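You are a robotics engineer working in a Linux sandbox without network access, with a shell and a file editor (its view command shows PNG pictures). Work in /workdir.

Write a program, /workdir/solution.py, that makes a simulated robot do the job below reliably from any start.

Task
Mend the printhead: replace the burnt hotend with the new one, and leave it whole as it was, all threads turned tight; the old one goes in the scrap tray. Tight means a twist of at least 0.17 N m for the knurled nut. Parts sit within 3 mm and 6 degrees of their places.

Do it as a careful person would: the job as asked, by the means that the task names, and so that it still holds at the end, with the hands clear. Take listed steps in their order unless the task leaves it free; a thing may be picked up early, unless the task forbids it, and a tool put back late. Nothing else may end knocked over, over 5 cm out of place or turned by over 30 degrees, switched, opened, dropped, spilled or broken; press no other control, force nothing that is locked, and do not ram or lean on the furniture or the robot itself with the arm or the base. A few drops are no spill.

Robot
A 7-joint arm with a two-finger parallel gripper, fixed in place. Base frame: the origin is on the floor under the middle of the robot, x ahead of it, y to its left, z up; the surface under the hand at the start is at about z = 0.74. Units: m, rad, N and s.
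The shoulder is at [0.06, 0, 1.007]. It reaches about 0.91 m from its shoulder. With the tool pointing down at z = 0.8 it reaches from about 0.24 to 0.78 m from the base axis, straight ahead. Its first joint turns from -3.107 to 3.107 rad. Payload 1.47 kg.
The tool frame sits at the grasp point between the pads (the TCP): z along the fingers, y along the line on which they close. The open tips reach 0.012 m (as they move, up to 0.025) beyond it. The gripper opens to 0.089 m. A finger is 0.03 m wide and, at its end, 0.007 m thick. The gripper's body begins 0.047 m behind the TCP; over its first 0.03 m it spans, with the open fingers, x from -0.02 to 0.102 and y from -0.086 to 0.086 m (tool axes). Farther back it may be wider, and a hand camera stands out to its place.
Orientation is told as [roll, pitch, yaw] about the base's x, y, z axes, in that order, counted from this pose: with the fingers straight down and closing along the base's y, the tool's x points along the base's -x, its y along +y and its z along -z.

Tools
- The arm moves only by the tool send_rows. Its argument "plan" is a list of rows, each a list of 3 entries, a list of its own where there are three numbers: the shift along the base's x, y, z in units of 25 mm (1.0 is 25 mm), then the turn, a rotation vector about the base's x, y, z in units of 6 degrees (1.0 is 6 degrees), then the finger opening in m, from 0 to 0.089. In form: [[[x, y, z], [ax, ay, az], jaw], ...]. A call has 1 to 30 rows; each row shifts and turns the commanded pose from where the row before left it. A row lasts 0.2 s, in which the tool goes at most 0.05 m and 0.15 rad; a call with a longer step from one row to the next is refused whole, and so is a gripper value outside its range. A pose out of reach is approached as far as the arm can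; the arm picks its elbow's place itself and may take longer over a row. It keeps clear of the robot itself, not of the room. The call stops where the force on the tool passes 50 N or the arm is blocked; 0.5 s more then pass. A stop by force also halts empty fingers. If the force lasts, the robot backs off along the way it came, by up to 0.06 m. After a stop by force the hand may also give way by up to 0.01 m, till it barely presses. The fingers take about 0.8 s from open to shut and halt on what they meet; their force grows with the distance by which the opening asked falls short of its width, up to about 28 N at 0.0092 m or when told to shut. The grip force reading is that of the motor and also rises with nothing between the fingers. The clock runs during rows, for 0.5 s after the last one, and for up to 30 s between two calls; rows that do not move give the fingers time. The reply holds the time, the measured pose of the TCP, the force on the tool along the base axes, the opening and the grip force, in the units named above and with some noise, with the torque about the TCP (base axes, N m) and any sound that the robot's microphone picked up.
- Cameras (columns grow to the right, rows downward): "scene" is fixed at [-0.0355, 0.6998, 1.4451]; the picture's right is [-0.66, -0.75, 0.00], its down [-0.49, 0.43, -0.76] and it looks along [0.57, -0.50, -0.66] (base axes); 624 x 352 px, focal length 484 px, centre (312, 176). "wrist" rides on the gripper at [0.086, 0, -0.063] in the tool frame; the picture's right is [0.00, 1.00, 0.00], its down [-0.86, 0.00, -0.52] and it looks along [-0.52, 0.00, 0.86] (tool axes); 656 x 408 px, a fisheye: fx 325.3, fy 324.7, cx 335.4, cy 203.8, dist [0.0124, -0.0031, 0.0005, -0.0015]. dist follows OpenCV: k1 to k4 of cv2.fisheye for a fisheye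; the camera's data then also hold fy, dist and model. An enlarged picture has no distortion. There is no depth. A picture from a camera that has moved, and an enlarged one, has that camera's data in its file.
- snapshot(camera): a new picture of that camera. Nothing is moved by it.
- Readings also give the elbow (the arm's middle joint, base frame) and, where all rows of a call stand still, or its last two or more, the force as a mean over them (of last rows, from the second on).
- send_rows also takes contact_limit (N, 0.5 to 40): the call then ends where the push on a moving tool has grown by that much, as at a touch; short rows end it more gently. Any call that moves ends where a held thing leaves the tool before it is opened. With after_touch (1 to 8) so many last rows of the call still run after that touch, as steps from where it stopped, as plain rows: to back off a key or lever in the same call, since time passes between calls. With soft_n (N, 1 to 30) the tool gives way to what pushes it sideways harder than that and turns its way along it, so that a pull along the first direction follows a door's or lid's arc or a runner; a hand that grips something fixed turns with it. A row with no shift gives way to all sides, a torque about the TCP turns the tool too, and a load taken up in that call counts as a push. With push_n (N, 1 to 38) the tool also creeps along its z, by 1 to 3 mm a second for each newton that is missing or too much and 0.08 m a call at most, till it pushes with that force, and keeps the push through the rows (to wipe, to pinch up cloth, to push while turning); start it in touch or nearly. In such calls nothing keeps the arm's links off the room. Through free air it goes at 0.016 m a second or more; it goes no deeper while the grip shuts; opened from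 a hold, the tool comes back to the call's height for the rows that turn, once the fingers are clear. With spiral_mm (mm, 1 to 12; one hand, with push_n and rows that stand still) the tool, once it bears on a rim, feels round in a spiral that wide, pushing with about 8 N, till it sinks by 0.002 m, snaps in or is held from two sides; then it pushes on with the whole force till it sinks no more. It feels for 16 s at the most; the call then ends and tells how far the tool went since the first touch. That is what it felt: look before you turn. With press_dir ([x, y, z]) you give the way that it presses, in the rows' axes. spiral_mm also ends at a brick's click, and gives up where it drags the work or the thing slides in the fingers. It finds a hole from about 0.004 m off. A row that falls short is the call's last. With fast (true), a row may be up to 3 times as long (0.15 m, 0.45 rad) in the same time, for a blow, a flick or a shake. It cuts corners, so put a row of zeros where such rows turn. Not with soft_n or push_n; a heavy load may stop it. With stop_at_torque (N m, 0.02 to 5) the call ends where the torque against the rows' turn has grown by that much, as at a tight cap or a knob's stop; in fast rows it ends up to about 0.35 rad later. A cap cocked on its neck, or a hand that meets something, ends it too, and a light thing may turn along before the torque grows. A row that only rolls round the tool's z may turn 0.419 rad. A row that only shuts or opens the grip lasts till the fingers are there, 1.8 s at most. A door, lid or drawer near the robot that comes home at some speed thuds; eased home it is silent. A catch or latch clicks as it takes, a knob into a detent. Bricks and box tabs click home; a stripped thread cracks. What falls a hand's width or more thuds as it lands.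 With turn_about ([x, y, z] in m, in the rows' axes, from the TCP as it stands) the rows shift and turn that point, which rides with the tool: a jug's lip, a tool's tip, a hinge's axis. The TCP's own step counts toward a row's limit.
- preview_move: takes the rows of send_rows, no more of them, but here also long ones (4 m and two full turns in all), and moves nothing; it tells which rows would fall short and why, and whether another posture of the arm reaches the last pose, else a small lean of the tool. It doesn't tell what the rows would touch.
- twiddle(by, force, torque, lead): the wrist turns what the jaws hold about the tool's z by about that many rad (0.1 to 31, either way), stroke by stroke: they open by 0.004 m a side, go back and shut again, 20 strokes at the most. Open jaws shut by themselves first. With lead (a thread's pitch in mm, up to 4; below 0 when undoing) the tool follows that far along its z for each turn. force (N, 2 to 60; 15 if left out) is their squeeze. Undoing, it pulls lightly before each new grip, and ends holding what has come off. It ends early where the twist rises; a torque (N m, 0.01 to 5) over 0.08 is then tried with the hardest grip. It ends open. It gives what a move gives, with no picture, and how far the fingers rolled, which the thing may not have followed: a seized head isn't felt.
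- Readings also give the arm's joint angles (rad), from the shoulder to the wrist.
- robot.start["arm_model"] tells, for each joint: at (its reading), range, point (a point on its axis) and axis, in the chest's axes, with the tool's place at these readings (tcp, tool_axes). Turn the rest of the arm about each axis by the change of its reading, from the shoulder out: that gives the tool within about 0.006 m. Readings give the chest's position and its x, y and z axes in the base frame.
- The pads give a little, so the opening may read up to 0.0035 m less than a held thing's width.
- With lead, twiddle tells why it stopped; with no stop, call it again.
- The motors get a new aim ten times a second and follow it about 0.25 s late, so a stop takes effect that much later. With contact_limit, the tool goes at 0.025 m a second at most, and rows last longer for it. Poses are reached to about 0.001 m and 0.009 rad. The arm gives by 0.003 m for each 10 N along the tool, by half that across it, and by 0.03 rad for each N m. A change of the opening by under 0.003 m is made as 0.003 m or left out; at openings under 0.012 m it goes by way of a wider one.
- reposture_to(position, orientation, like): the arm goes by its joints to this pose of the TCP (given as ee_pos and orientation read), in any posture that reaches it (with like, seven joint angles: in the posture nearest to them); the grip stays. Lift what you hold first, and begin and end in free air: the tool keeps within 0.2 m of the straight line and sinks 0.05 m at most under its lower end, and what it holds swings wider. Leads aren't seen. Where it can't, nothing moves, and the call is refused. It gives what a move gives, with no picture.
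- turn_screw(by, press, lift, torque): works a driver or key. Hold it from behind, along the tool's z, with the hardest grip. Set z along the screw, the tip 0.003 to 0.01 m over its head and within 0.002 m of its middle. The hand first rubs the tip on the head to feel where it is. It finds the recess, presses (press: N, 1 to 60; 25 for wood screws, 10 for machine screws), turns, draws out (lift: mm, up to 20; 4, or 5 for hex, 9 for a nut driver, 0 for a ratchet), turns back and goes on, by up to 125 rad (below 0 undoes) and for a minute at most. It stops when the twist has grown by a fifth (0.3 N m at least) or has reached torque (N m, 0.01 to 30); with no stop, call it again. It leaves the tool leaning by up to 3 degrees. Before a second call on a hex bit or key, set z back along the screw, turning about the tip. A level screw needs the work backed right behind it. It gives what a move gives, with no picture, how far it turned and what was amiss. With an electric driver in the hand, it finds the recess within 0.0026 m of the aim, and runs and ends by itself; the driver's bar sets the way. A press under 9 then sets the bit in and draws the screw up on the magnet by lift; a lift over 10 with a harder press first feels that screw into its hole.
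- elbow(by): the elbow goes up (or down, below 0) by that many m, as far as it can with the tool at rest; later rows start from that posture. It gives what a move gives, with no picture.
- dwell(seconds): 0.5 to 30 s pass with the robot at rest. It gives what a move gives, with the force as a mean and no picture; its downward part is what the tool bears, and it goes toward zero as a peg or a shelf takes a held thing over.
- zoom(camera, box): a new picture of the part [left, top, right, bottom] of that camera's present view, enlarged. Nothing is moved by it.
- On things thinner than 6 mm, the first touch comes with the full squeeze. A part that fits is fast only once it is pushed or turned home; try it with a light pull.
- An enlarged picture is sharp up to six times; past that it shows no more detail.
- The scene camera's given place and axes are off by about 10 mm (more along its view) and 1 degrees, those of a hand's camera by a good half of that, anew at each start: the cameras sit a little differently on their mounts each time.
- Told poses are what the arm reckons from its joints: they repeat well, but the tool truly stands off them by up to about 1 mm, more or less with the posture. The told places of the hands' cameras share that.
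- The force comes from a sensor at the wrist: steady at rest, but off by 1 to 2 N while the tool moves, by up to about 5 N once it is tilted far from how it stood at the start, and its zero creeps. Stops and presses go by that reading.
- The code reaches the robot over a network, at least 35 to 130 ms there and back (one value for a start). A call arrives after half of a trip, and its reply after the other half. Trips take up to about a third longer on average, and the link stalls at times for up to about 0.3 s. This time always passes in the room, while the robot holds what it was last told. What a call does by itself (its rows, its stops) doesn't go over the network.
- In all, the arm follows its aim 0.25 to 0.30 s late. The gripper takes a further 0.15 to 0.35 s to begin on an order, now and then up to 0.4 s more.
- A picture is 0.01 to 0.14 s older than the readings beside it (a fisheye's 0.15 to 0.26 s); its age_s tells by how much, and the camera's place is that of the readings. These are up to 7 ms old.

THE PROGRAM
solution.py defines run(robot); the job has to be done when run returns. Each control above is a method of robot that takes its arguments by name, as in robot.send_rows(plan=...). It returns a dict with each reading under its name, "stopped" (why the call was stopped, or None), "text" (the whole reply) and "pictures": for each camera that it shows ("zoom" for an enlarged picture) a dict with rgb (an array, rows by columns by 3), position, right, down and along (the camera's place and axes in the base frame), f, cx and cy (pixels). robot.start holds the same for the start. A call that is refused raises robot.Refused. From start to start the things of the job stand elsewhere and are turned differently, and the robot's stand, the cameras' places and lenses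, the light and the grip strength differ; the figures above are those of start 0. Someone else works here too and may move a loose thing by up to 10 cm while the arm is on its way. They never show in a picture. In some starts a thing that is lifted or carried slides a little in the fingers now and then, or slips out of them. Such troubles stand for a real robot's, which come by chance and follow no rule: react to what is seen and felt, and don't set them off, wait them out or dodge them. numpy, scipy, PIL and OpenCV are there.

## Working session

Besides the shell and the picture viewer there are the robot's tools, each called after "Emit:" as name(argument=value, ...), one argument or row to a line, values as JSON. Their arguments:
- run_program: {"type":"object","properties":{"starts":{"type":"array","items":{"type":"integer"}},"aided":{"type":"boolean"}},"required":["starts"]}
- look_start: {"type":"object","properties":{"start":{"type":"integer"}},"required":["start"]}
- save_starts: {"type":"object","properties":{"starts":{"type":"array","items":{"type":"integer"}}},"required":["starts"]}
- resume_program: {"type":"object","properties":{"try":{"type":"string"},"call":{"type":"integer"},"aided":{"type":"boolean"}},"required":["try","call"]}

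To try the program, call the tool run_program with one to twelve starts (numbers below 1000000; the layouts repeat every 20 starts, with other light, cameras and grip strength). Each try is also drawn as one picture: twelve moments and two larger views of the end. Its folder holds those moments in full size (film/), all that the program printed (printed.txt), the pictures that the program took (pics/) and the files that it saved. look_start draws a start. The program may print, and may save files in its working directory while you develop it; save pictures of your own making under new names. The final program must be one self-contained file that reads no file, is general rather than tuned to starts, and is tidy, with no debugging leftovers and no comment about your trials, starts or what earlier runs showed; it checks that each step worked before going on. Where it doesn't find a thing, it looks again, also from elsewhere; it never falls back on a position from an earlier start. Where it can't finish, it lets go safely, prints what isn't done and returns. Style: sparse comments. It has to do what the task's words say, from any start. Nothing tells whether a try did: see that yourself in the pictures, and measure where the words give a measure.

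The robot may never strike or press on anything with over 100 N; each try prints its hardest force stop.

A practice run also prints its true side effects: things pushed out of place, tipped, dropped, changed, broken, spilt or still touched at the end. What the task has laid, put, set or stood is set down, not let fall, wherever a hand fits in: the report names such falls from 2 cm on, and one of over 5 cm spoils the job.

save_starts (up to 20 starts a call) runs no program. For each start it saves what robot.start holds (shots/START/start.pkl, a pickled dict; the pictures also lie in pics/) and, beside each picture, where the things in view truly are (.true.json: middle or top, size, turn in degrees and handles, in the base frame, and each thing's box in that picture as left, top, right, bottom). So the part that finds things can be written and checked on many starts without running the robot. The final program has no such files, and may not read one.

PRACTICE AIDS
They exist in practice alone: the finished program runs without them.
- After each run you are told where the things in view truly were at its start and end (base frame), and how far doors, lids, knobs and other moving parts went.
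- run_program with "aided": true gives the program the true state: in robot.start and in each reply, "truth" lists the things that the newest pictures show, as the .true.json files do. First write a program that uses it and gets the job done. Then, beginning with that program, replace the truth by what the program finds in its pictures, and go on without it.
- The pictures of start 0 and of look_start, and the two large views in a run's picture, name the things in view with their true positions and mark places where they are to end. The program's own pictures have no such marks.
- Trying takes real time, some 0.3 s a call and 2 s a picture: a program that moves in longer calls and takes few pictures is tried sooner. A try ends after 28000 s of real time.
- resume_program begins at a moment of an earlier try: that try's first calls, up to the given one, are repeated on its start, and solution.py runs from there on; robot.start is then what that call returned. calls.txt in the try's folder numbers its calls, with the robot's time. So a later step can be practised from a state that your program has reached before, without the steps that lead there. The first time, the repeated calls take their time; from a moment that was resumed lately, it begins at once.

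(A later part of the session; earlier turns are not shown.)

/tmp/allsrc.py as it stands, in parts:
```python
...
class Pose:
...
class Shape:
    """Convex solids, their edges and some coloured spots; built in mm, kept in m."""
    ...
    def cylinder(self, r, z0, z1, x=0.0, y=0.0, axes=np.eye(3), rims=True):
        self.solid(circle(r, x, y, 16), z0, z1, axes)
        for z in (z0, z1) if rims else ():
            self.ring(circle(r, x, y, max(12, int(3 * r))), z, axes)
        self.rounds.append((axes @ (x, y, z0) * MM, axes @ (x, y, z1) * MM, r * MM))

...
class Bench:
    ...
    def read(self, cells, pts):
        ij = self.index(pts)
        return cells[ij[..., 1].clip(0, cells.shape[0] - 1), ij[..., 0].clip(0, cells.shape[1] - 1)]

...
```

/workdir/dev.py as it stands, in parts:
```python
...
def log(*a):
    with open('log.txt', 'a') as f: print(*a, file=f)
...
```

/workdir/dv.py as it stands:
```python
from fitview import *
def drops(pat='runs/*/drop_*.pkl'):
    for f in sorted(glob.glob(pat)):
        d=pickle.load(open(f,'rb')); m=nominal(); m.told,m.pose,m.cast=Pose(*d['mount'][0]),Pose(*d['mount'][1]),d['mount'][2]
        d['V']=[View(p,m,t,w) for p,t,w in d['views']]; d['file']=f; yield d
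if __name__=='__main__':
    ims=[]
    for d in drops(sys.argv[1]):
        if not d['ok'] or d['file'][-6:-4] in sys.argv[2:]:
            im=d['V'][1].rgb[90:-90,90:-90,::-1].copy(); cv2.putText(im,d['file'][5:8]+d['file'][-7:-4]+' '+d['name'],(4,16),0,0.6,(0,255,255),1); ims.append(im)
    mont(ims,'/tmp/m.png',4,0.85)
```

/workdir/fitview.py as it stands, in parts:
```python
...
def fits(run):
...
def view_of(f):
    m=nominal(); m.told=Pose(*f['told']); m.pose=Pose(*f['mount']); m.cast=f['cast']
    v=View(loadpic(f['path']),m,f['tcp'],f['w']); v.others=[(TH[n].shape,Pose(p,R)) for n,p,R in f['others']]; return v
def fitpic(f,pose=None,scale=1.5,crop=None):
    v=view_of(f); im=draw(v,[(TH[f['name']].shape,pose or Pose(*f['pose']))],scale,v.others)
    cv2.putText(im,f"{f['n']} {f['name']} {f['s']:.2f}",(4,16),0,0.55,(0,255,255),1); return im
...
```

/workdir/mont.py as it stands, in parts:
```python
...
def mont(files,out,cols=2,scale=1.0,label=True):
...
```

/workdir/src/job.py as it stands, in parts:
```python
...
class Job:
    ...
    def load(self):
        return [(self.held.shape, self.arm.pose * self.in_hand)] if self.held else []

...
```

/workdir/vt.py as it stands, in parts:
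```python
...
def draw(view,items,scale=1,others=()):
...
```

View /tmp/m.png

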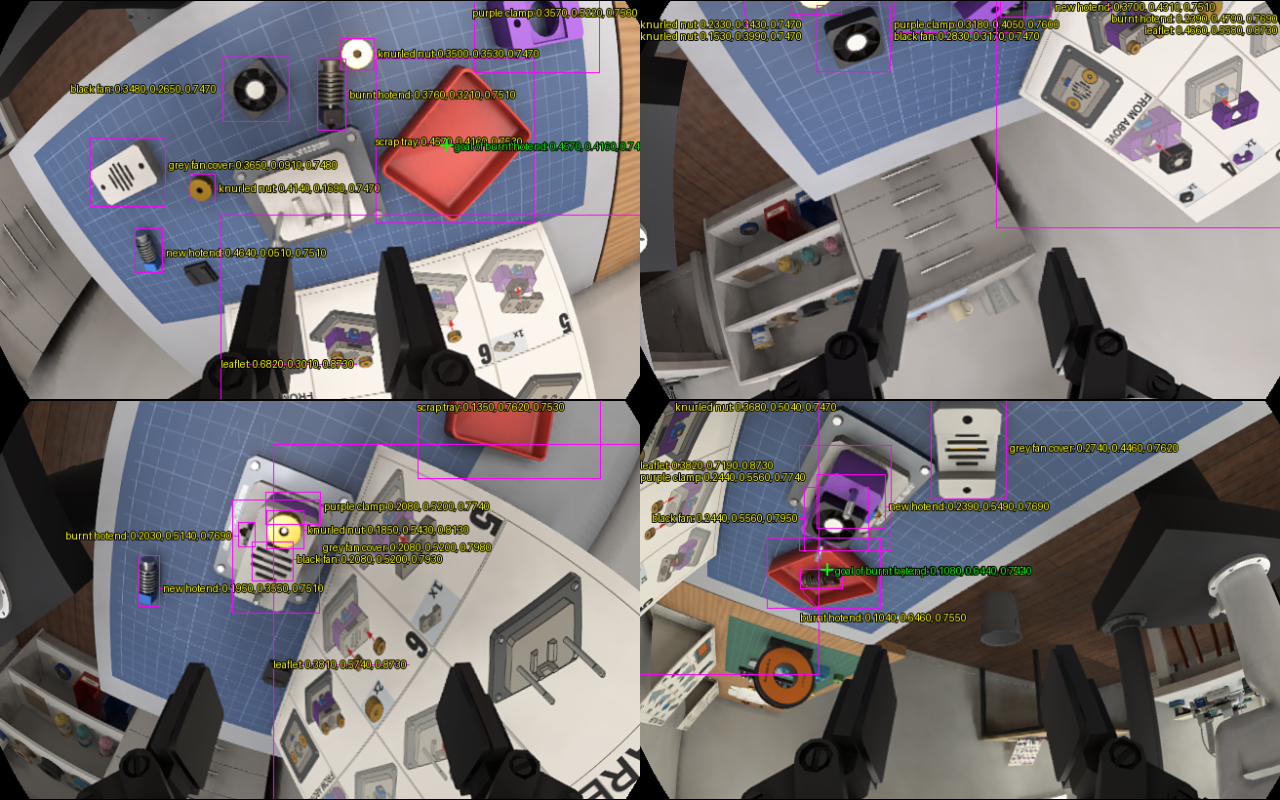

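```bash
cd /workdir
f=runs/047_start111/log.txt; n=$(grep -n "slipped" $f | head -1 | cut -d: -f1); sed -n "$((n-7)),$((n+1))p" $f | cut -c1-260; python3 - <<'E'
import pickle,glob,numpy as np
import re
L=open('/workdir/runs/047_start111/log.txt').read()
print(re.findall(r'TRUE 1 .*',L)[0][:600])
E
echo; f=runs/047_start1008/log.txt; n=$(grep -n "met something" $f | head -1 | cut -d: -f1); sed -n "$((n-6)),$((n))p" $f | cut -c1-230; grep -B3 "met something" $f | grep contact_limit | cut -c1-190
```

```text
  133  {'n': 1, 'd': [0.0, -0.5, -0.3]} t194.1 [0.232,0.4962,0.8408] [0.0,0.003,-1.608] [0.1,0.1,0.0] 0.0356 0.1 -0.01 j3,7 0.323 -0.194 
  134  {'n': 1, 'd': [0.0, 0.0, 0.0]} t195.2 [0.2321,0.4962,0.841] [0.0,0.003,-1.608] [0.0,0.3,0.3] 0.0248 28.2 -0.01 j3,7 0.323 -0.194 
  135  {'n': 1, 'd': [0.0, 0.0, 1.3]} t196.0 [0.2321,0.4962,0.841] [0.0,0.003,-1.608] [0.2,1.1,-2.1] 0.0248 28.1 -0.01 j3,7 0.323 -0.194 
  136  {'n': 6, 'd': [0.0, 0.0, 0.0]} t197.8 [0.2322,0.4967,0.8426] [0.0,0.009,0.501] [0.0,0.1,-0.4] 0.0248 27.7 -0.01 j3,7 0.654 -2.182 
  137  {'contact_limit': 4, 'n': 5, 'd': [0.0, 0.0, 4.0]} t199.4 [0.2321,0.4966,0.8457] [-0.002,0.009,0.497] [-0.1,-0.1,-0.5] 0.0248 28.1 -0.01 j3,7 0.658 -2.182 
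  138  {'n': 1, 'd': [0.0, 0.0, 8.5]} t200.3 [0.2322,0.4963,0.8537] [-0.002,0.009,0.497] [-0.2,0.2,-0.4] 0.0248 27.9 -0.01 j3,7 0.665 -2.189 
  139  {'n': 11, 'd': [-126.0, 62.1, -33.4]} t201.9 [0.1586,0.5333,0.8566] [0.003,0.008,-0.258] [-0.2,-0.1,0.4] 0.0 22.6 -0.01 j3,7 0.567 -1.312 ['stopped in row 6: the held thing left the tool; the commanded pose is now the measured one']
!! Setback the right nut slipped out of the fingers
  140  {'n': 11, 'd': [0.0, 0.0, 103.4]} t204.7 [0.1583,0.533,0.9601] [0.003,0.01,-0.258] [-0.1,-0.4,-0.1] 0.0 22.6 -0.02 j3,7 0.623 -1.375 ['heard: thud']
TRUE 1 [('new', [0.195, 0.355, 0.751], 51.0, 0), ('clamp', [0.208, 0.52, 0.774], -45.0, 0), ('fan', [0.208, 0.52, 0.793], -45.0, 0), ('cover', [0.208, 0.52, 0.798], -45.0, 0), ('nut', [0.185, 0.543, 0.813], -45.0, 0), ('nut', [0.232, 0.496, 0.813], -45.0, 0), ('bur', [0.203, 0.514, 0.769], -45.0, 0), ('leaflet', [0.381, 0.574, 0.873], -39.0, 0), ('tray', [0.135, 0.762, 0.753], -26.0, 0)]

    fit#354 burnt hotend support 0.88 [376.4, 321.3, 751.1] yaw 69.9 tilt 0.1 fx [-51.2, -88.8, 11.1] yaw 159.9 tilt 0.1
  355  {'n': 2, 'd': [0.3, -0.0, 0.0]} t570.4 [0.3997,0.3132,0.8066] [0.004,-0.005,-0.358] [0.4,0.2,-0.3] 0.0285 0.1 0.01 j3,7 0.297 -1.95 
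    fit#356 burnt hotend support 0.87 [376.3, 321.2, 751.1] yaw 69.9 tilt 0.1 fx [-51.1, -89.0, 11.1] yaw 159.9 tilt 0.1
  357  {'n': 1, 'd': [-0.2, -0.1, -8.0]} t571.8 [0.3998,0.3134,0.7984] [0.004,-0.005,-0.358] [0.4,0.0,-0.1] 0.0285 0.1 0.01 j3,7 0.293 -1.943 
  358  {'contact_limit': 6, 'n': 7, 'd': [0.0, 0.0, -27.0]} t574.0 [0.4002,0.3146,0.7759] [0.009,-0.005,-0.356] [-0.2,-0.4,1.0] 0.0285 0.1 0.01 j3,7 0.236 -1.939 ['stopped in row 7: the force on the tool changed by as much as was 
  359  {'n': 4, 'd': [-1.3, -1.7, 30.9]} t575.4 [0.3996,0.3131,0.8066] [-0.001,-0.003,-0.347] [0.9,-0.1,-0.2] 0.0285 0.2 0.01 j3,7 0.258 -1.969 
!! Setback the fingers met something at the burnt hotend
  358  {'contact_limit': 6, 'n': 7, 'd': [0.0, 0.0, -27.0]} t574.0 [0.4002,0.3146,0.7759] [0.009,-0.005,-0.356] [-0.2,-0.4,1.0] 0.0285 0.1 0.01 j3,7 0.236 -1.939 ['stopped in row 7: the forc
  377  {'contact_limit': 6, 'n': 7, 'd': [0.0, 0.0, -27.0]} t608.7 [0.3997,0.3147,0.7759] [0.002,-0.004,-0.354] [0.3,0.0,-0.4] 0.0285 0.1 0.01 j3,7 0.199 -1.953 ['stopped in row 7: the force
  396  {'contact_limit': 6, 'n': 7, 'd': [0.0, 0.0, -27.0]} t643.1 [0.4002,0.3145,0.776] [0.003,0.0,-0.354] [0.5,0.0,0.5] 0.0288 0.1 0.0 j3,7 0.168 -1.976 ['stopped in row 7: the force on th
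  415  {'contact_limit': 6, 'n': 7, 'd': [0.0, 0.0, -27.0]} t677.6 [0.3991,0.3148,0.776] [0.005,-0.004,-0.347] [0.0,-0.2,1.1] 0.0291 0.0 0.01 j3,7 0.134 -1.988 ['stopped in row 7: the force 
  434  {'contact_limit': 6, 'n': 7, 'd': [0.0, -0.0, -27.0]} t712.0 [0.4002,0.3144,0.776] [0.007,-0.002,-0.349] [0.7,0.4,-0.2] 0.0291 0.1 0.01 j3,7 0.099 -2.009 ['stopped in row 7: the force
  453  {'contact_limit': 6, 'n': 7, 'd': [0.0, 0.0, -27.0]} t746.2 [0.3994,0.314,0.7762] [0.005,0.0,-0.349] [0.1,-0.2,1.6] 0.0288 0.0 0.0 j3,7 0.07 -2.021 ['stopped in row 7: the force on th
  472  {'contact_limit': 6, 'n': 7, 'd': [0.0, 0.0, -27.0]} t780.6 [0.3995,0.3149,0.776] [0.005,0.0,-0.353] [1.0,0.5,0.2] 0.0291 0.0 0.02 j3,7 0.044 -2.028 ['stopped in row 7: the force on t
```

```bash
cd /workdir; python3 - <<'E'
import glob,os,cv2,json,numpy as np
ps=sorted(glob.glob('runs/047_start111/pics/*wrist.png'),key=lambda p:int(os.path.basename(p).split('_')[0]))
print([os.path.basename(p)[:-10] for p in ps[:14]])
ims=[]
for p in ps[3:9]:
    im=cv2.imread(p); cv2.putText(im,os.path.basename(p),(4,16),0,0.55,(0,255,255),1); ims.append(im)
cv2.imwrite('/tmp/m.png',np.vstack([np.hstack(ims[i:i+2]) for i in range(0,len(ims),2)]))
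E
```

```text
['000', '005', '007', '010', '168', '183', '200', '215', '228', '246', '271', '284', '305', '325']
```

View /tmp/m.png

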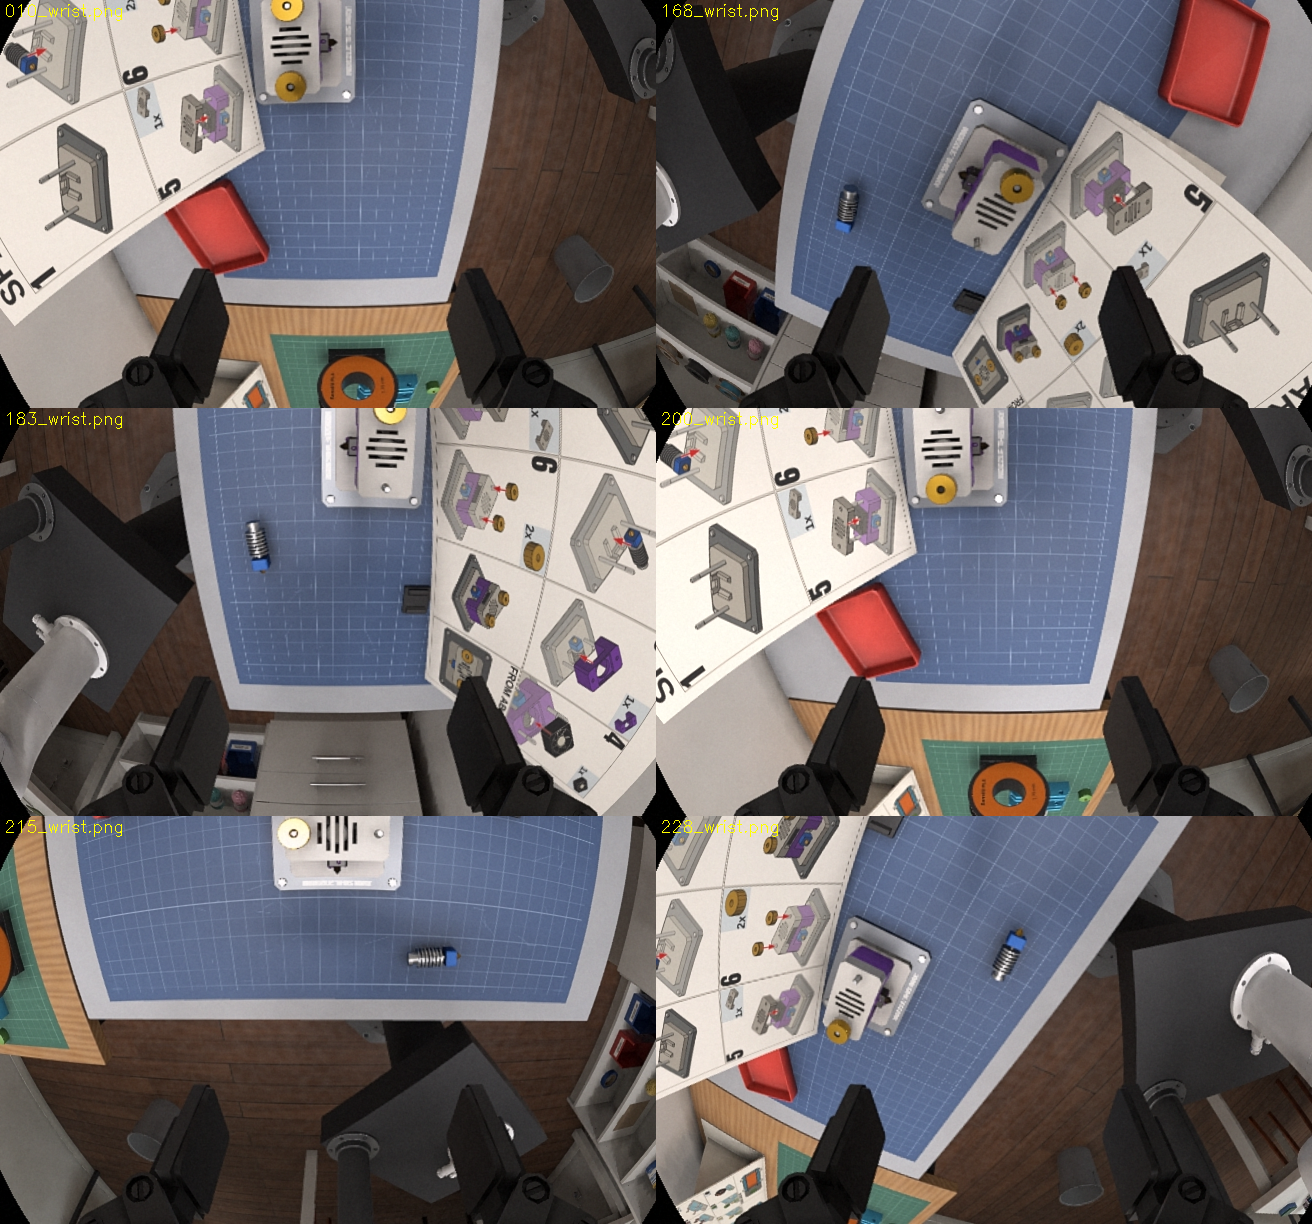

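```bash
cd /workdir; f=runs/047_start116/log.txt; n=$(grep -n "has moved" $f | head -1 | cut -d: -f1); sed -n "$((n-7)),$((n))p" $f | cut -c1-200; grep -B1 "has moved" $f | grep fit | cut -c1-150; n=$(grep -n "DROP fan row" $f | head -1 | cut -d: -f1); sed -n "$((n+1)),$((n+40))p" $f | grep -E "fit|!!|==" | cut -c1-150 | head -14; python3 - <<'E'
from fitview import *
F=fits('047_start116'); C=[f for f in F if f['name']=='fan cover']
G=fits('047_start1008'); H=[f for f in G if f['n']==356]
P=[f for f in F if f['name']=='fan' and not f['held']][-1:]
mont([fitpic(f,scale=0.9) for f in H+C[-2:]+P],'/tmp/fit.png',2)
E
cat src/shapes.py | sed -n 60,127p
```

```text
IDENTIFY fan cover 0.97 fx [99.2, -56.1, 29.2] yaw 173.7 tilt 179.9 truth ([98.6, -56.1, 22.0], 180) err 0.8 27s
  506  {'n': 29, 'd': [55.9, 3.7, -59.6]} t762.8 [0.3152,0.4421,0.8218] [-0.003,-0.522,3.086] [-0.2,-0.5,0.1] 0.0563 0.0 -0.04 j3,7 0.031 0.71 
  507  {'contact_limit': 8, 'n': 2, 'd': [0.0, 0.0, -2.2]} t763.8 [0.3151,0.4423,0.8195] [-0.003,-0.522,3.086] [-0.5,-0.6,0.2] 0.0563 0.0 -0.04 j3,7 0.031 0.709 
    fit#508 fan cover support 0.98 [274.2, 446.0, 770.0] yaw -143.7 tilt 179.8 fx [98.7, -56.0, 30.0] yaw -98.7 tilt 179.8
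  509  {'n': 1, 'd': [-2.0, 1.2, -9.3]} t765.2 [0.3124,0.4437,0.8102] [0.005,-0.524,3.074] [-0.3,-0.4,0.3] 0.0563 0.1 -0.03 j3,7 0.033 0.716 
  510  {'contact_limit': 6, 'n': 7, 'd': [0.0, 0.0, -27.0]} t767.3 [0.3127,0.4436,0.783] [0.005,-0.524,3.074] [-0.2,-0.5,0.1] 0.0563 0.1 -0.03 j3,7 0.038 0.695 
    fit#511 fan cover support 0.73 [270.1, 445.4, 769.5] yaw 47.9 tilt 179.8 fx [96.3, -59.3, 29.5] yaw 92.9 tilt 179.8
!! Setback the fan cover has moved
    fit#511 fan cover support 0.73 [270.1, 445.4, 769.5] yaw 47.9 tilt 179.8 fx [96.3, -59.3, 29.5] yaw 92.9 tilt 179.8
    fit#517 fan cover support 0.75 [278.8, 446.2, 769.4] yaw -99.4 tilt 179.9 fx [101.8, -52.6, 29.4] yaw -54.4 tilt 179.9
    fit#523 fan cover support 0.82 [270.6, 445.3, 769.5] yaw 29.5 tilt 179.9 fx [96.7, -59.1, 29.5] yaw 74.5 tilt 179.9
    fit#529 fan cover support 0.75 [278.7, 446.0, 769.3] yaw -177.6 tilt 179.9 fx [101.9, -52.7, 29.3] yaw -132.7 tilt 179.9
    fit#535 fan cover support 0.83 [270.3, 445.4, 769.4] yaw 4.0 tilt 179.8 fx [96.4, -59.2, 29.4] yaw 49.0 tilt 179.8
    fit#541 fan cover support 0.76 [278.7, 446.2, 769.3] yaw -85.8 tilt 179.9 fx [101.8, -52.7, 29.3] yaw -40.8 tilt 179.9
    fit#547 fan cover support 0.81 [270.6, 445.4, 769.4] yaw 2.7 tilt 179.9 fx [96.6, -58.9, 29.4] yaw 47.7 tilt 179.9
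    fit#482 fan support 0.75 [243.5, 556.9, 787.3] yaw -44.7 tilt 2.2 fx [-1.4, 0.8, 47.3] yaw 0.2 tilt 2.2
== saved 10 call 482
===== mount fan cover
    fit#485 fan cover support 0.99 [345.8, 403.2, 739.8] yaw -45.1 tilt 0.4 fx [179.7, -35.7, -0.2] yaw -0.1 tilt 0.4
    fit#488 fan cover support 0.99 [346.1, 403.2, 740.0] yaw -45.1 tilt 0.2 fx [179.9, -35.5, -0.0] yaw -0.1 tilt 0.2
!! Setback the fan cover slipped out of the fingers
    fit#508 fan cover support 0.98 [274.2, 446.0, 770.0] yaw -143.7 tilt 179.8 fx [98.7, -56.0, 30.0] yaw -98.7 tilt 179.8
    fit#511 fan cover support 0.73 [270.1, 445.4, 769.5] yaw 47.9 tilt 179.8 fx [96.3, -59.3, 29.5] yaw 92.9 tilt 179.8
!! Setback the fan cover has moved
    s = bridge_shape(16, 21, 11.3, 16)
    for (x, half), z in product(((0, 17), (7, 15), (-7, 15), (14, 9), (-14, 9)), (11.3, 16)):
        s.ring(outline(3.4, 2 * half, 0, x), z)
    s.spot("pale", level(np.r_[outline(74, 34), outline(40, 36)], 16))
    s.spot("mat", level(np.r_[outline(50, 76), outline(114, 24)], 0))
    return s


def fan_shape():
    s = Shape()
    s.prism(outline(39.7, 39.7, 2.8), 0, 15)
    s.ring(circle(18.6, n=32), 15)
    s.spot("dark", level(circle(13, n=8), 13))
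    s.spot("pale", level(circle(3, n=4), 13))
    s.spot("mat", level(circle(40, n=8), 0))
    return s


def nut_shape():
    s = Shape()
    s.cylinder(12.4, 3.3, 13.6)
    s.cylinder(7, 0, 3.3)
    for z in (0, 14):
        s.ring(circle(3.4, n=14), z)
    s.spot("brass", level(circle(8, n=8), 12))
    s.spot("other", level(circle(8, n=8), 14))
    s.spot("mat", level(circle(26, n=8), 0))
    return s


def hotend_shape(block, body):
    s = Shape()
    s.cylinder(3.9, -26, -22.1, axes=ALONG_Y, rims=False)
    s.solid(circle(1, n=4), -30.5, -26, ALONG_Y)
    s.prism(outline(17.7, 16.2), -22.1, -10.1, ALONG_Y)
    s.solid(circle(5.5, n=12), -5.2, 20.8, ALONG_Y)
    for y in -5.2 + FIN_PITCH * np.arange(7):
        s.cylinder(11, y, y + 1.55, axes=ALONG_Y)
    s.cylinder(6, 20.8, 27.1, axes=ALONG_Y, rims=False)
    s.cylinder(8, 27.1, 30.7, axes=ALONG_Y)
    s.spot(block, level(outline(8, 5, 0, 0, -16), 6))
    s.spot(body, [(x, y, 6) for x in (-2, 2) for y in (0, 8, 16, 24, 28)])
    s.spot("mat", level(np.r_[outline(48, 36), [(0, 46), (0, -46)]], -11))
    return s


def tray_shape():
    s = Shape()
    s.ring(outline(119, 99, 5), 25.5)
    s.ring(outline(114, 94, 4), 25.5)
    s.solid(outline(114, 94, 4), 0, 4)
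    for side in (-1, 1):
        s.solid(outline(2.5, 99, 0, 58.25 * side), 0, 25.5)
        s.solid(outline(119, 2.5, 0, 0, 48.25 * side), 0, 25.5)
    s.spot("red", level(outline(106, 86, 20), 26))
    s.spot("not red", level(outline(150, 130, 34), 13))
    return s


def printhead_shape(parts):
    s = fixture_shape()
    for part in parts:
        s.add(part.shape, part.seat)
    s.spot("vivid", level(np.r_[outline(62, 46), outline(84, 20)], 30).tolist()
           + [(x, y, 78) for x in (-STUD_X, STUD_X) for y in (-7, 7)])
    s.spot("other", level(np.r_[outline(80, 66, 0, 0, -4), outline(40, 20)], 16))
    s.spot("mat", [(-90, 0, 0), (90, 0, 0), (-85, -70, 0), (85, -70, 0), (-30, -85, 0), (30, -85, 0)])
    return s
```

View /tmp/fit.png

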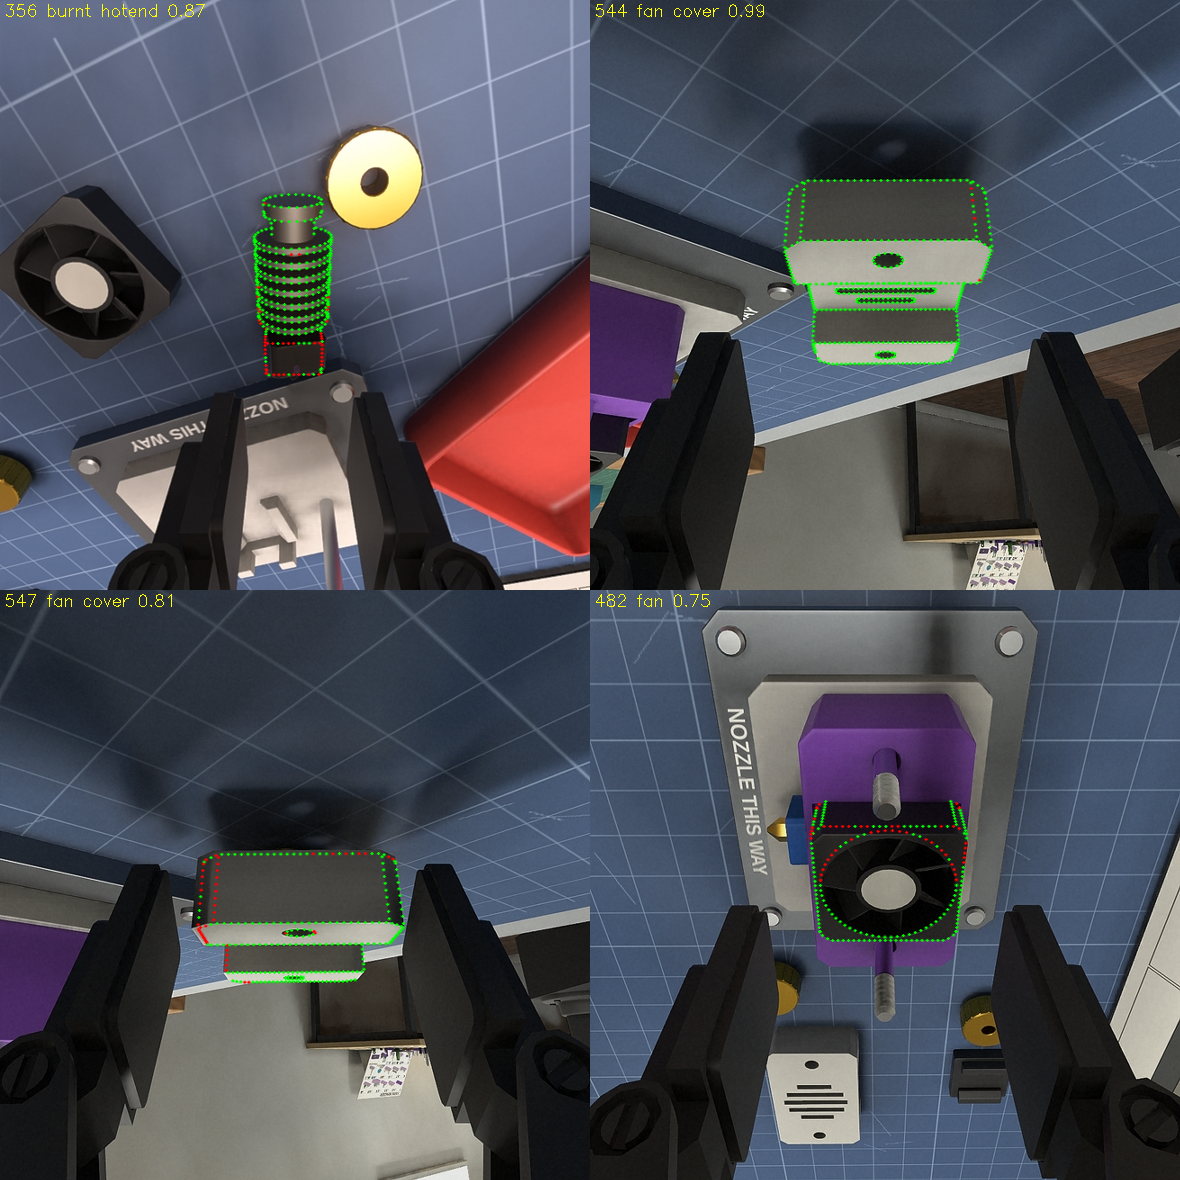

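```bash
cd /workdir; sed -n 1,58p src/shapes.py | grep -n -A22 "def fixture_shape"; sed -n '/^def identify/,/^def fit_mount/p' src/vision.py | head -90; cat t19.py | head -40; python3 - <<'E'
import pickle,cv2,numpy as np
ims=[]
for k in (4,5):
    d=pickle.load(open(f'/workdir/runs/047_start110/drop_{k:02d}.pkl','rb'))
    for v in d['views'][1:]: ims.append(cv2.resize(v[0]['rgb'][...,::-1],(420,420)))
cv2.imwrite('/tmp/m.png',np.hstack(ims))
E
```

```text
22:def fixture_shape():
23-    s = Shape()
24-    s.prism(outline(128, 104, 6, 0, -4), 0, 6)
25-    s.prism(outline(90, 76, 5, 0, -4), 6, 16.2)
26-    for side in (-1, 1):
27-        s.cylinder(2.9, 16, STUD_TOP, STUD_X * side, rims=False)
28-        s.solid(outline(6.4, 4, 0, 9.5 * side, 16.5), 16, 30)
29-    return s
30-
31-
32-def bridge_shape(height, span, arch, deck):
33-    """A bar, solid from arch to deck, on two feet with a hole for each stud."""
34-    s = Shape()
35-    s.solid(outline(84, 46, 4), arch, deck)
36-    s.ring(outline(84, 46, 4), height)
37-    for side in (-1, 1):
38-        foot = np.array([(span, 23), (38, 23), (42, 19), (42, -19), (38, -23), (span, -23)]) * (side, 1)
39-        s.solid(foot, 0, height)
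40-        s.ring(foot, 0)
41-        for x, y in foot:
42-            s.line([(x, y, 0), (x, y, arch if abs(x) == span else height)])
43-        for z in (0, height):
44-            s.ring(circle(3.5, STUD_X * side, n=14), z)
def identify(views, thing, place, clearance, others, seats):
    """The support and the pose of the thing about that place, whichever way it lies.

    clearance tells how far points are above what lies under them.
    """
    shape, coarse = thing.shape, [view.halved for view in views]

    def best(turns, centre, shifts):
        found = []
        for R in turns:
            pose = Pose(centre - R @ shape.middle, R)
            offsets = shifts - np.outer(clearance(pose(shape.outside) + shifts[:, None]).min(1), Z)
            colours = np.max([view.colour_score(shape, pose, offsets) for view in coarse], 0)
            scores = sum(view.edge_score(shape, pose, offsets) for view in coarse) * colours ** 0.25
            found.append((scores.max(), pose.shifted(offsets[scores.argmax()])))
        return [pose for _, pose in sorted(found, key=lambda f: -f[0])[:2]]

    def best_fit(poses, fit):
        for pose in poses:
            pose = refine(views, shape, pose, ANYHOW, others)
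            for pose, bonus in ((pose, 0), (slide(views, shape, thing.levelled(pose), others), 0.07)):
                if np.mean(clearance(pose(shape.outside)) < -5 * MM) < 0.12:
                    hits = np.concatenate([view.hits(shape, pose, others) for view in views])
                    fit = max(fit, ((hits + bonus - 0.5).sum(), hits.mean(), pose), key=lambda f: f[0])
        return fit

    tips = [np.zeros(3)] + [(*xy, 0) for angle, n in ((9, 6), (18, 12), (27, 12)) for xy in circle(angle * DEG, n=n)]
    starts = list(seats)
    for up in thing.ups:
        yaws = np.arange(0, 2 * PI / (len(thing.symmetries) if up[2] else 1), 10 * DEG)
        turns = [rot(z=yaw) @ righting(up) for yaw in yaws]
        for pose in best(turns, place, grid(30 * MM, 2.5 * MM)):
            turns = [rot(*tip) @ rot(z=yaw * DEG) @ pose.R for tip in tips for yaw in (-5, 0, 5)]
            starts += best(turns, pose(shape.middle), grid(9 * MM, 1.5 * MM))
    fit = best_fit([refine(coarse, shape, pose, ANYHOW, others) for pose in starts], (0, 0, None))
    _, support, pose = best_fit([fit[2] * alias for alias in thing.aliases if fit[2]], fit)
    if pose and max(view.share(shape, pose, shape.colour)[0] for view in coarse) < 0.2:
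        support *= 0.8
    return support, pose


def calibrate(views, shape, pose):
    """Fits the camera's mount and the pose of a fixed shape that all the views show."""
    mount, drift = views[0].mount, np.zeros(12)
    prior = np.array([0.02, 0.02, 0.0002, 0.0005, 0.0005, 0.1, 0.01, 0.01, 0.01, 0.02, 0.02, 0.02])
    for k in range(12):
        reach, rows = max(2.0, 2.5 * MM * views[0].scale(pose.p) * 0.75 ** k), []
        for view in views:
            m = view.match(shape, pose, (), reach)
            if m:
                def pixels(d):
                    return view.project(pose.moved(d[:6])(m[0]), view.tool * mount.pose.moved(d[6:]))
                rows.append((jacobian(pixels, m[1], 12), m[2], m[3]))
        if not rows:
            break
        step = solve(rows, reach, prior, drift)
        pose, mount.pose, drift = pose.moved(step[:6]), mount.pose.moved(step[6:]), drift + step
    return pose


def fit_mount(views, shape, rough):
from dv import *
def setup(d):
    job=Job.__new__(Job); job.nuts,job.cover,job.fan,job.clamp,job.burnt,job.new,job.tray=make_things()
    job.fixture=Thing('fixture',fixture_shape(),1); job.things=[job.fixture,*job.nuts,job.cover,job.fan,job.clamp,job.burnt,job.new,job.tray]; job.held=None
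    for t,p in zip(job.things,d['poses']): t.pose=p and Pose(*p)
    b=job.bench=Bench.__new__(Bench); b.frame=job.fixture.pose*at(-0.46,-0.3)
    v,u=np.mgrid[0:0.64:CELL,0:0.92:CELL]; b.cells=b.frame(np.stack([u,v,0*u],-1))
    t=job.things[d['idx']]; t.pose=None
    return job,t
def one(f):
    d=next(drops(f)); job,t=setup(d); t0=time.time()
    if not d['truth']: return None
    c=np.array(d['truth']['centre']); place=np.array(d['last']); V=d['V'][1:]
    near=np.linalg.norm((place-c)[:2])<0.035
    if not near and f[5:8]=='026': place=c+(.008,-.006,0); near=True
    s,pose=job.identify(V,t,place)
    pose=pose or Pose(place)
    err=(pose(t.shape.middle)-c)*1e3
    tilt=d['truth']['tilt']
    wrong=np.abs(err).max()>2.5 or (abs(pose.tilt/DEG-tilt)>6 and not t.rolls)
    bad=(wrong or s<0.7) if near else (s>0.5 and wrong)
    c2=V[0].project(pose(t.shape.middle)).astype(int); h=int(V[0].scale(c)*(t.shape.radius+.012)); k=140/h
    im=draw(V[0],[(t.shape,pose)],k,job.bodies()); x,y=(c2*k).astype(int); im=im[max(0,y-140):y+140,max(0,x-140):x+140].copy()
    if im.size: cv2.putText(im,f[5:8]+f[-7:-4],(4,16),0,.6,(0,255,255),2)
    return bad,f"{f[5:8]}{f[-7:-4]} {t.name} near{int(near)} s{s:.2f} err{err.round().astype(int).tolist()} tilt {pose.tilt/DEG:.0f}/{tilt} {time.time()-t0:.0f}s",im,near,s,wrong
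if __name__=='__main__':
    F=sorted(f for p in sys.argv[1:] for f in glob.glob(p))
    with multiprocessing.Pool(2) as P: R=[r for r in P.map(one,F,1) if r]
    for r in R:
        if r[0] or len(R)<12: print('BAD' if r[0] else 'ok ',r[1])
    print(len(R),'cases',sum(r[0] for r in R),'bad; true:',sorted(round(r[4],2) for r in R if not r[5])[:8],'false:',sorted(round(r[4],2) for r in R if r[5])[-8:], 'max time',max(int(r[1].split()[-1][:-1]) for r in R))
    ims=[r[2] for r in R if r[0] and r[2].size]
    if ims: mont(ims[:15],'/tmp/m.png',5,1)
```

View /tmp/m.png

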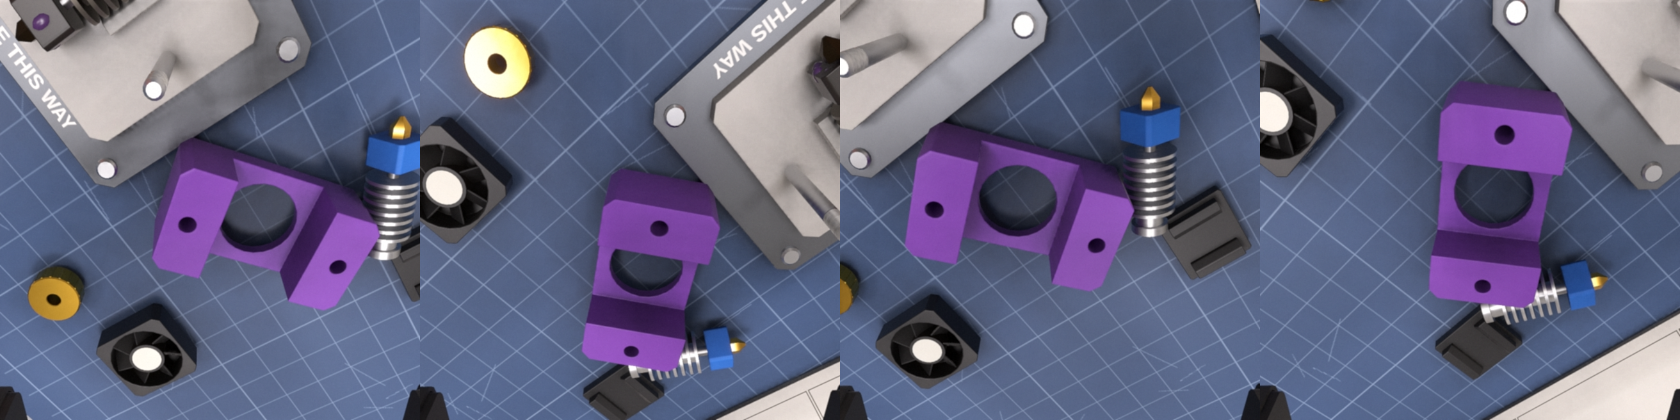

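```bash
cd /workdir; sed -n '/    def hits/,/^def /p' src/vision.py | head -50; sed -n 1,21p src/shapes.py; grep -n "def solid" -A12 src/geometry.py; python3 - <<'E'
import re,glob,numpy as np
for name,z0 in (('fan',46),('fan cover',50),('clamp',18)):
    R=[]
    for d in glob.glob('/workdir/runs/04[057]*/log.txt'):
        for b in open(d).read().split('===== ')[1:]:
            if b.split('\n')[0]=='mount '+name and '== saved' in b:
                l=[x for x in b.split('\n') if 'fit#' in x][-1]
                m=re.search(r'support (\S+).*fx \[(.*?)\] yaw \S+ tilt (\S+)',l); R.append([float(m[1]),*eval(m[2]),float(m[3])])
    R=np.array(R); print(name,len(R),'dz',np.sort((R[:,3]-z0).round(1))[[0,1,2,-3,-2,-1]],'tilt',np.sort(R[:,4])[-4:],'xy',np.sort(np.hypot(R[:,1],R[:,2])).round(1)[-3:],'s',np.sort(R[:,0])[:3])
E
```

```text
    def hits(self, shape, pose, others=()):
        """Which of the expected edge points the picture shows."""
        m = self.match(shape, pose, others, 4.0)
        near = max(1.3, 0.35 * MM * self.scale(pose.p))
        return (np.abs(m[2]) < near) & (m[3] > 0.25) if m else np.zeros(1, bool)

    def support(self, shape, pose, others=()):
        return self.hits(shape, pose, others).mean()

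    def edge_score(self, shape, pose, shifts, others=()):
        """How well the edges fit under each of the shifts."""
        local, _, normals = self.visible_edges(shape, pose, others)
        if len(local) < 20:
            return np.zeros(len(shifts))
        thin = slice(None, None, max(1, len(local) // 200))
        bins = np.round(np.arctan2(normals[thin, 1], normals[thin, 0]) / PI * BINS).astype(int) % BINS
        return self.sample(self.oriented, self.project(pose(local[thin]) + shifts[:, None]), bins).mean(1) / 255

    def share(self, shape, pose, colour, shifts=UNMOVED):
        return self.sample(self.colours[colour], self.project(pose(shape.spots[colour]) + shifts[:, None])).mean(1)

    def colour_score(self, shape, pose, shifts=UNMOVED):
        """How well the colours fit under each of the shifts; the first colour counts most."""
        score, floor = 1.0, 0.1
        for colour in shape.spots:
            score, floor = score * (floor + (1 - floor) * self.share(shape, pose, colour, shifts)), 0.3
        return score


# Fitting

def jacobian(pixels, normals, count):
# Models. The fixture's x runs along its studs and its y away from the nozzle.

ALONG_Y = np.array([[1, 0, 0], [0, 0, 1], [0, -1, 0.0]])
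STUD_X, STUD_TOP = 33, 77
STUD_LENGTH = 60 * MM
FIN_PITCH = 4.08


def tip_reach(opening):
    return np.interp(opening, (0, 0.025, 0.046, 0.06, 0.089), (0.0242, 0.025, 0.0234, 0.0211, 0.0124))


@lru_cache(maxsize=None)
def finger_shape(opening):
    s, gap, tip = Shape(), opening / 2 / MM, tip_reach(opening) / MM
    for side in (-1, 1):
        for thick, top, end in ((7.5, 45, 0), (14, 50, 8), (26, 70, 33)):
            s.solid(outline(31, thick, 0, 0, side * (gap + thick / 2)), tip - top, tip - end)
    return s


134:    def solid(self, poly, z0, z1, axes=np.eye(3)):
135-        self.hull(np.r_[level(poly, z0), level(poly, z1)] @ axes.T * MM)
136-
137-    def prism(self, poly, z0, z1, axes=np.eye(3)):
138-        self.solid(poly, z0, z1, axes)
139-        self.ring(poly, z0, axes)
140-        self.ring(poly, z1, axes)
141-        for x, y in poly:
142-            self.line(np.array([(x, y, z0), (x, y, z1)]) @ axes.T)
143-
144-    def cylinder(self, r, z0, z1, x=0.0, y=0.0, axes=np.eye(3), rims=True):
145-        self.solid(circle(r, x, y, 16), z0, z1, axes)
146-        for z in (z0, z1) if rims else ():
fan 24 dz [-0.8 -0.6 -0.6  0.   0.   1.3] tilt [0.7 0.8 0.8 2.2] xy [1.7 1.7 1.8] s [0.75 0.89 0.9 ]
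fan cover 23 dz [-0.6 -0.3 -0.1  0.3  0.3  0.8] tilt [0.3 0.3 0.3 0.3] xy [0.8 0.8 0.9] s [0.92 0.92 0.92]
clamp 24 dz [-1.1 -1.1 -1.  -0.4 -0.3 -0.2] tilt [0.3 0.3 0.3 0.3] xy [1. 1. 1.] s [0.9  0.9  0.91]
```

```bash
cd /workdir; python3 - <<'E'
from fitview import *
G=fits('047_start1008'); out=[]
for f in [f for f in G if f['n']==356]+[f for f in G if f['name']=='burnt hotend'][:1]:
    v=view_of(f); fx=[Pose(p,R) for n,p,R in f['others'] if n=='fixture'][0]
    s=Shape()
    for x in (-56,56):
        for y in (-48,40): s.cylinder(4,6,10,x,y)
    out.append(draw(v,[(s,fx)],1.0,[]))
mont(out,'/tmp/fit.png',2)
E
```

```text
(no output)
```

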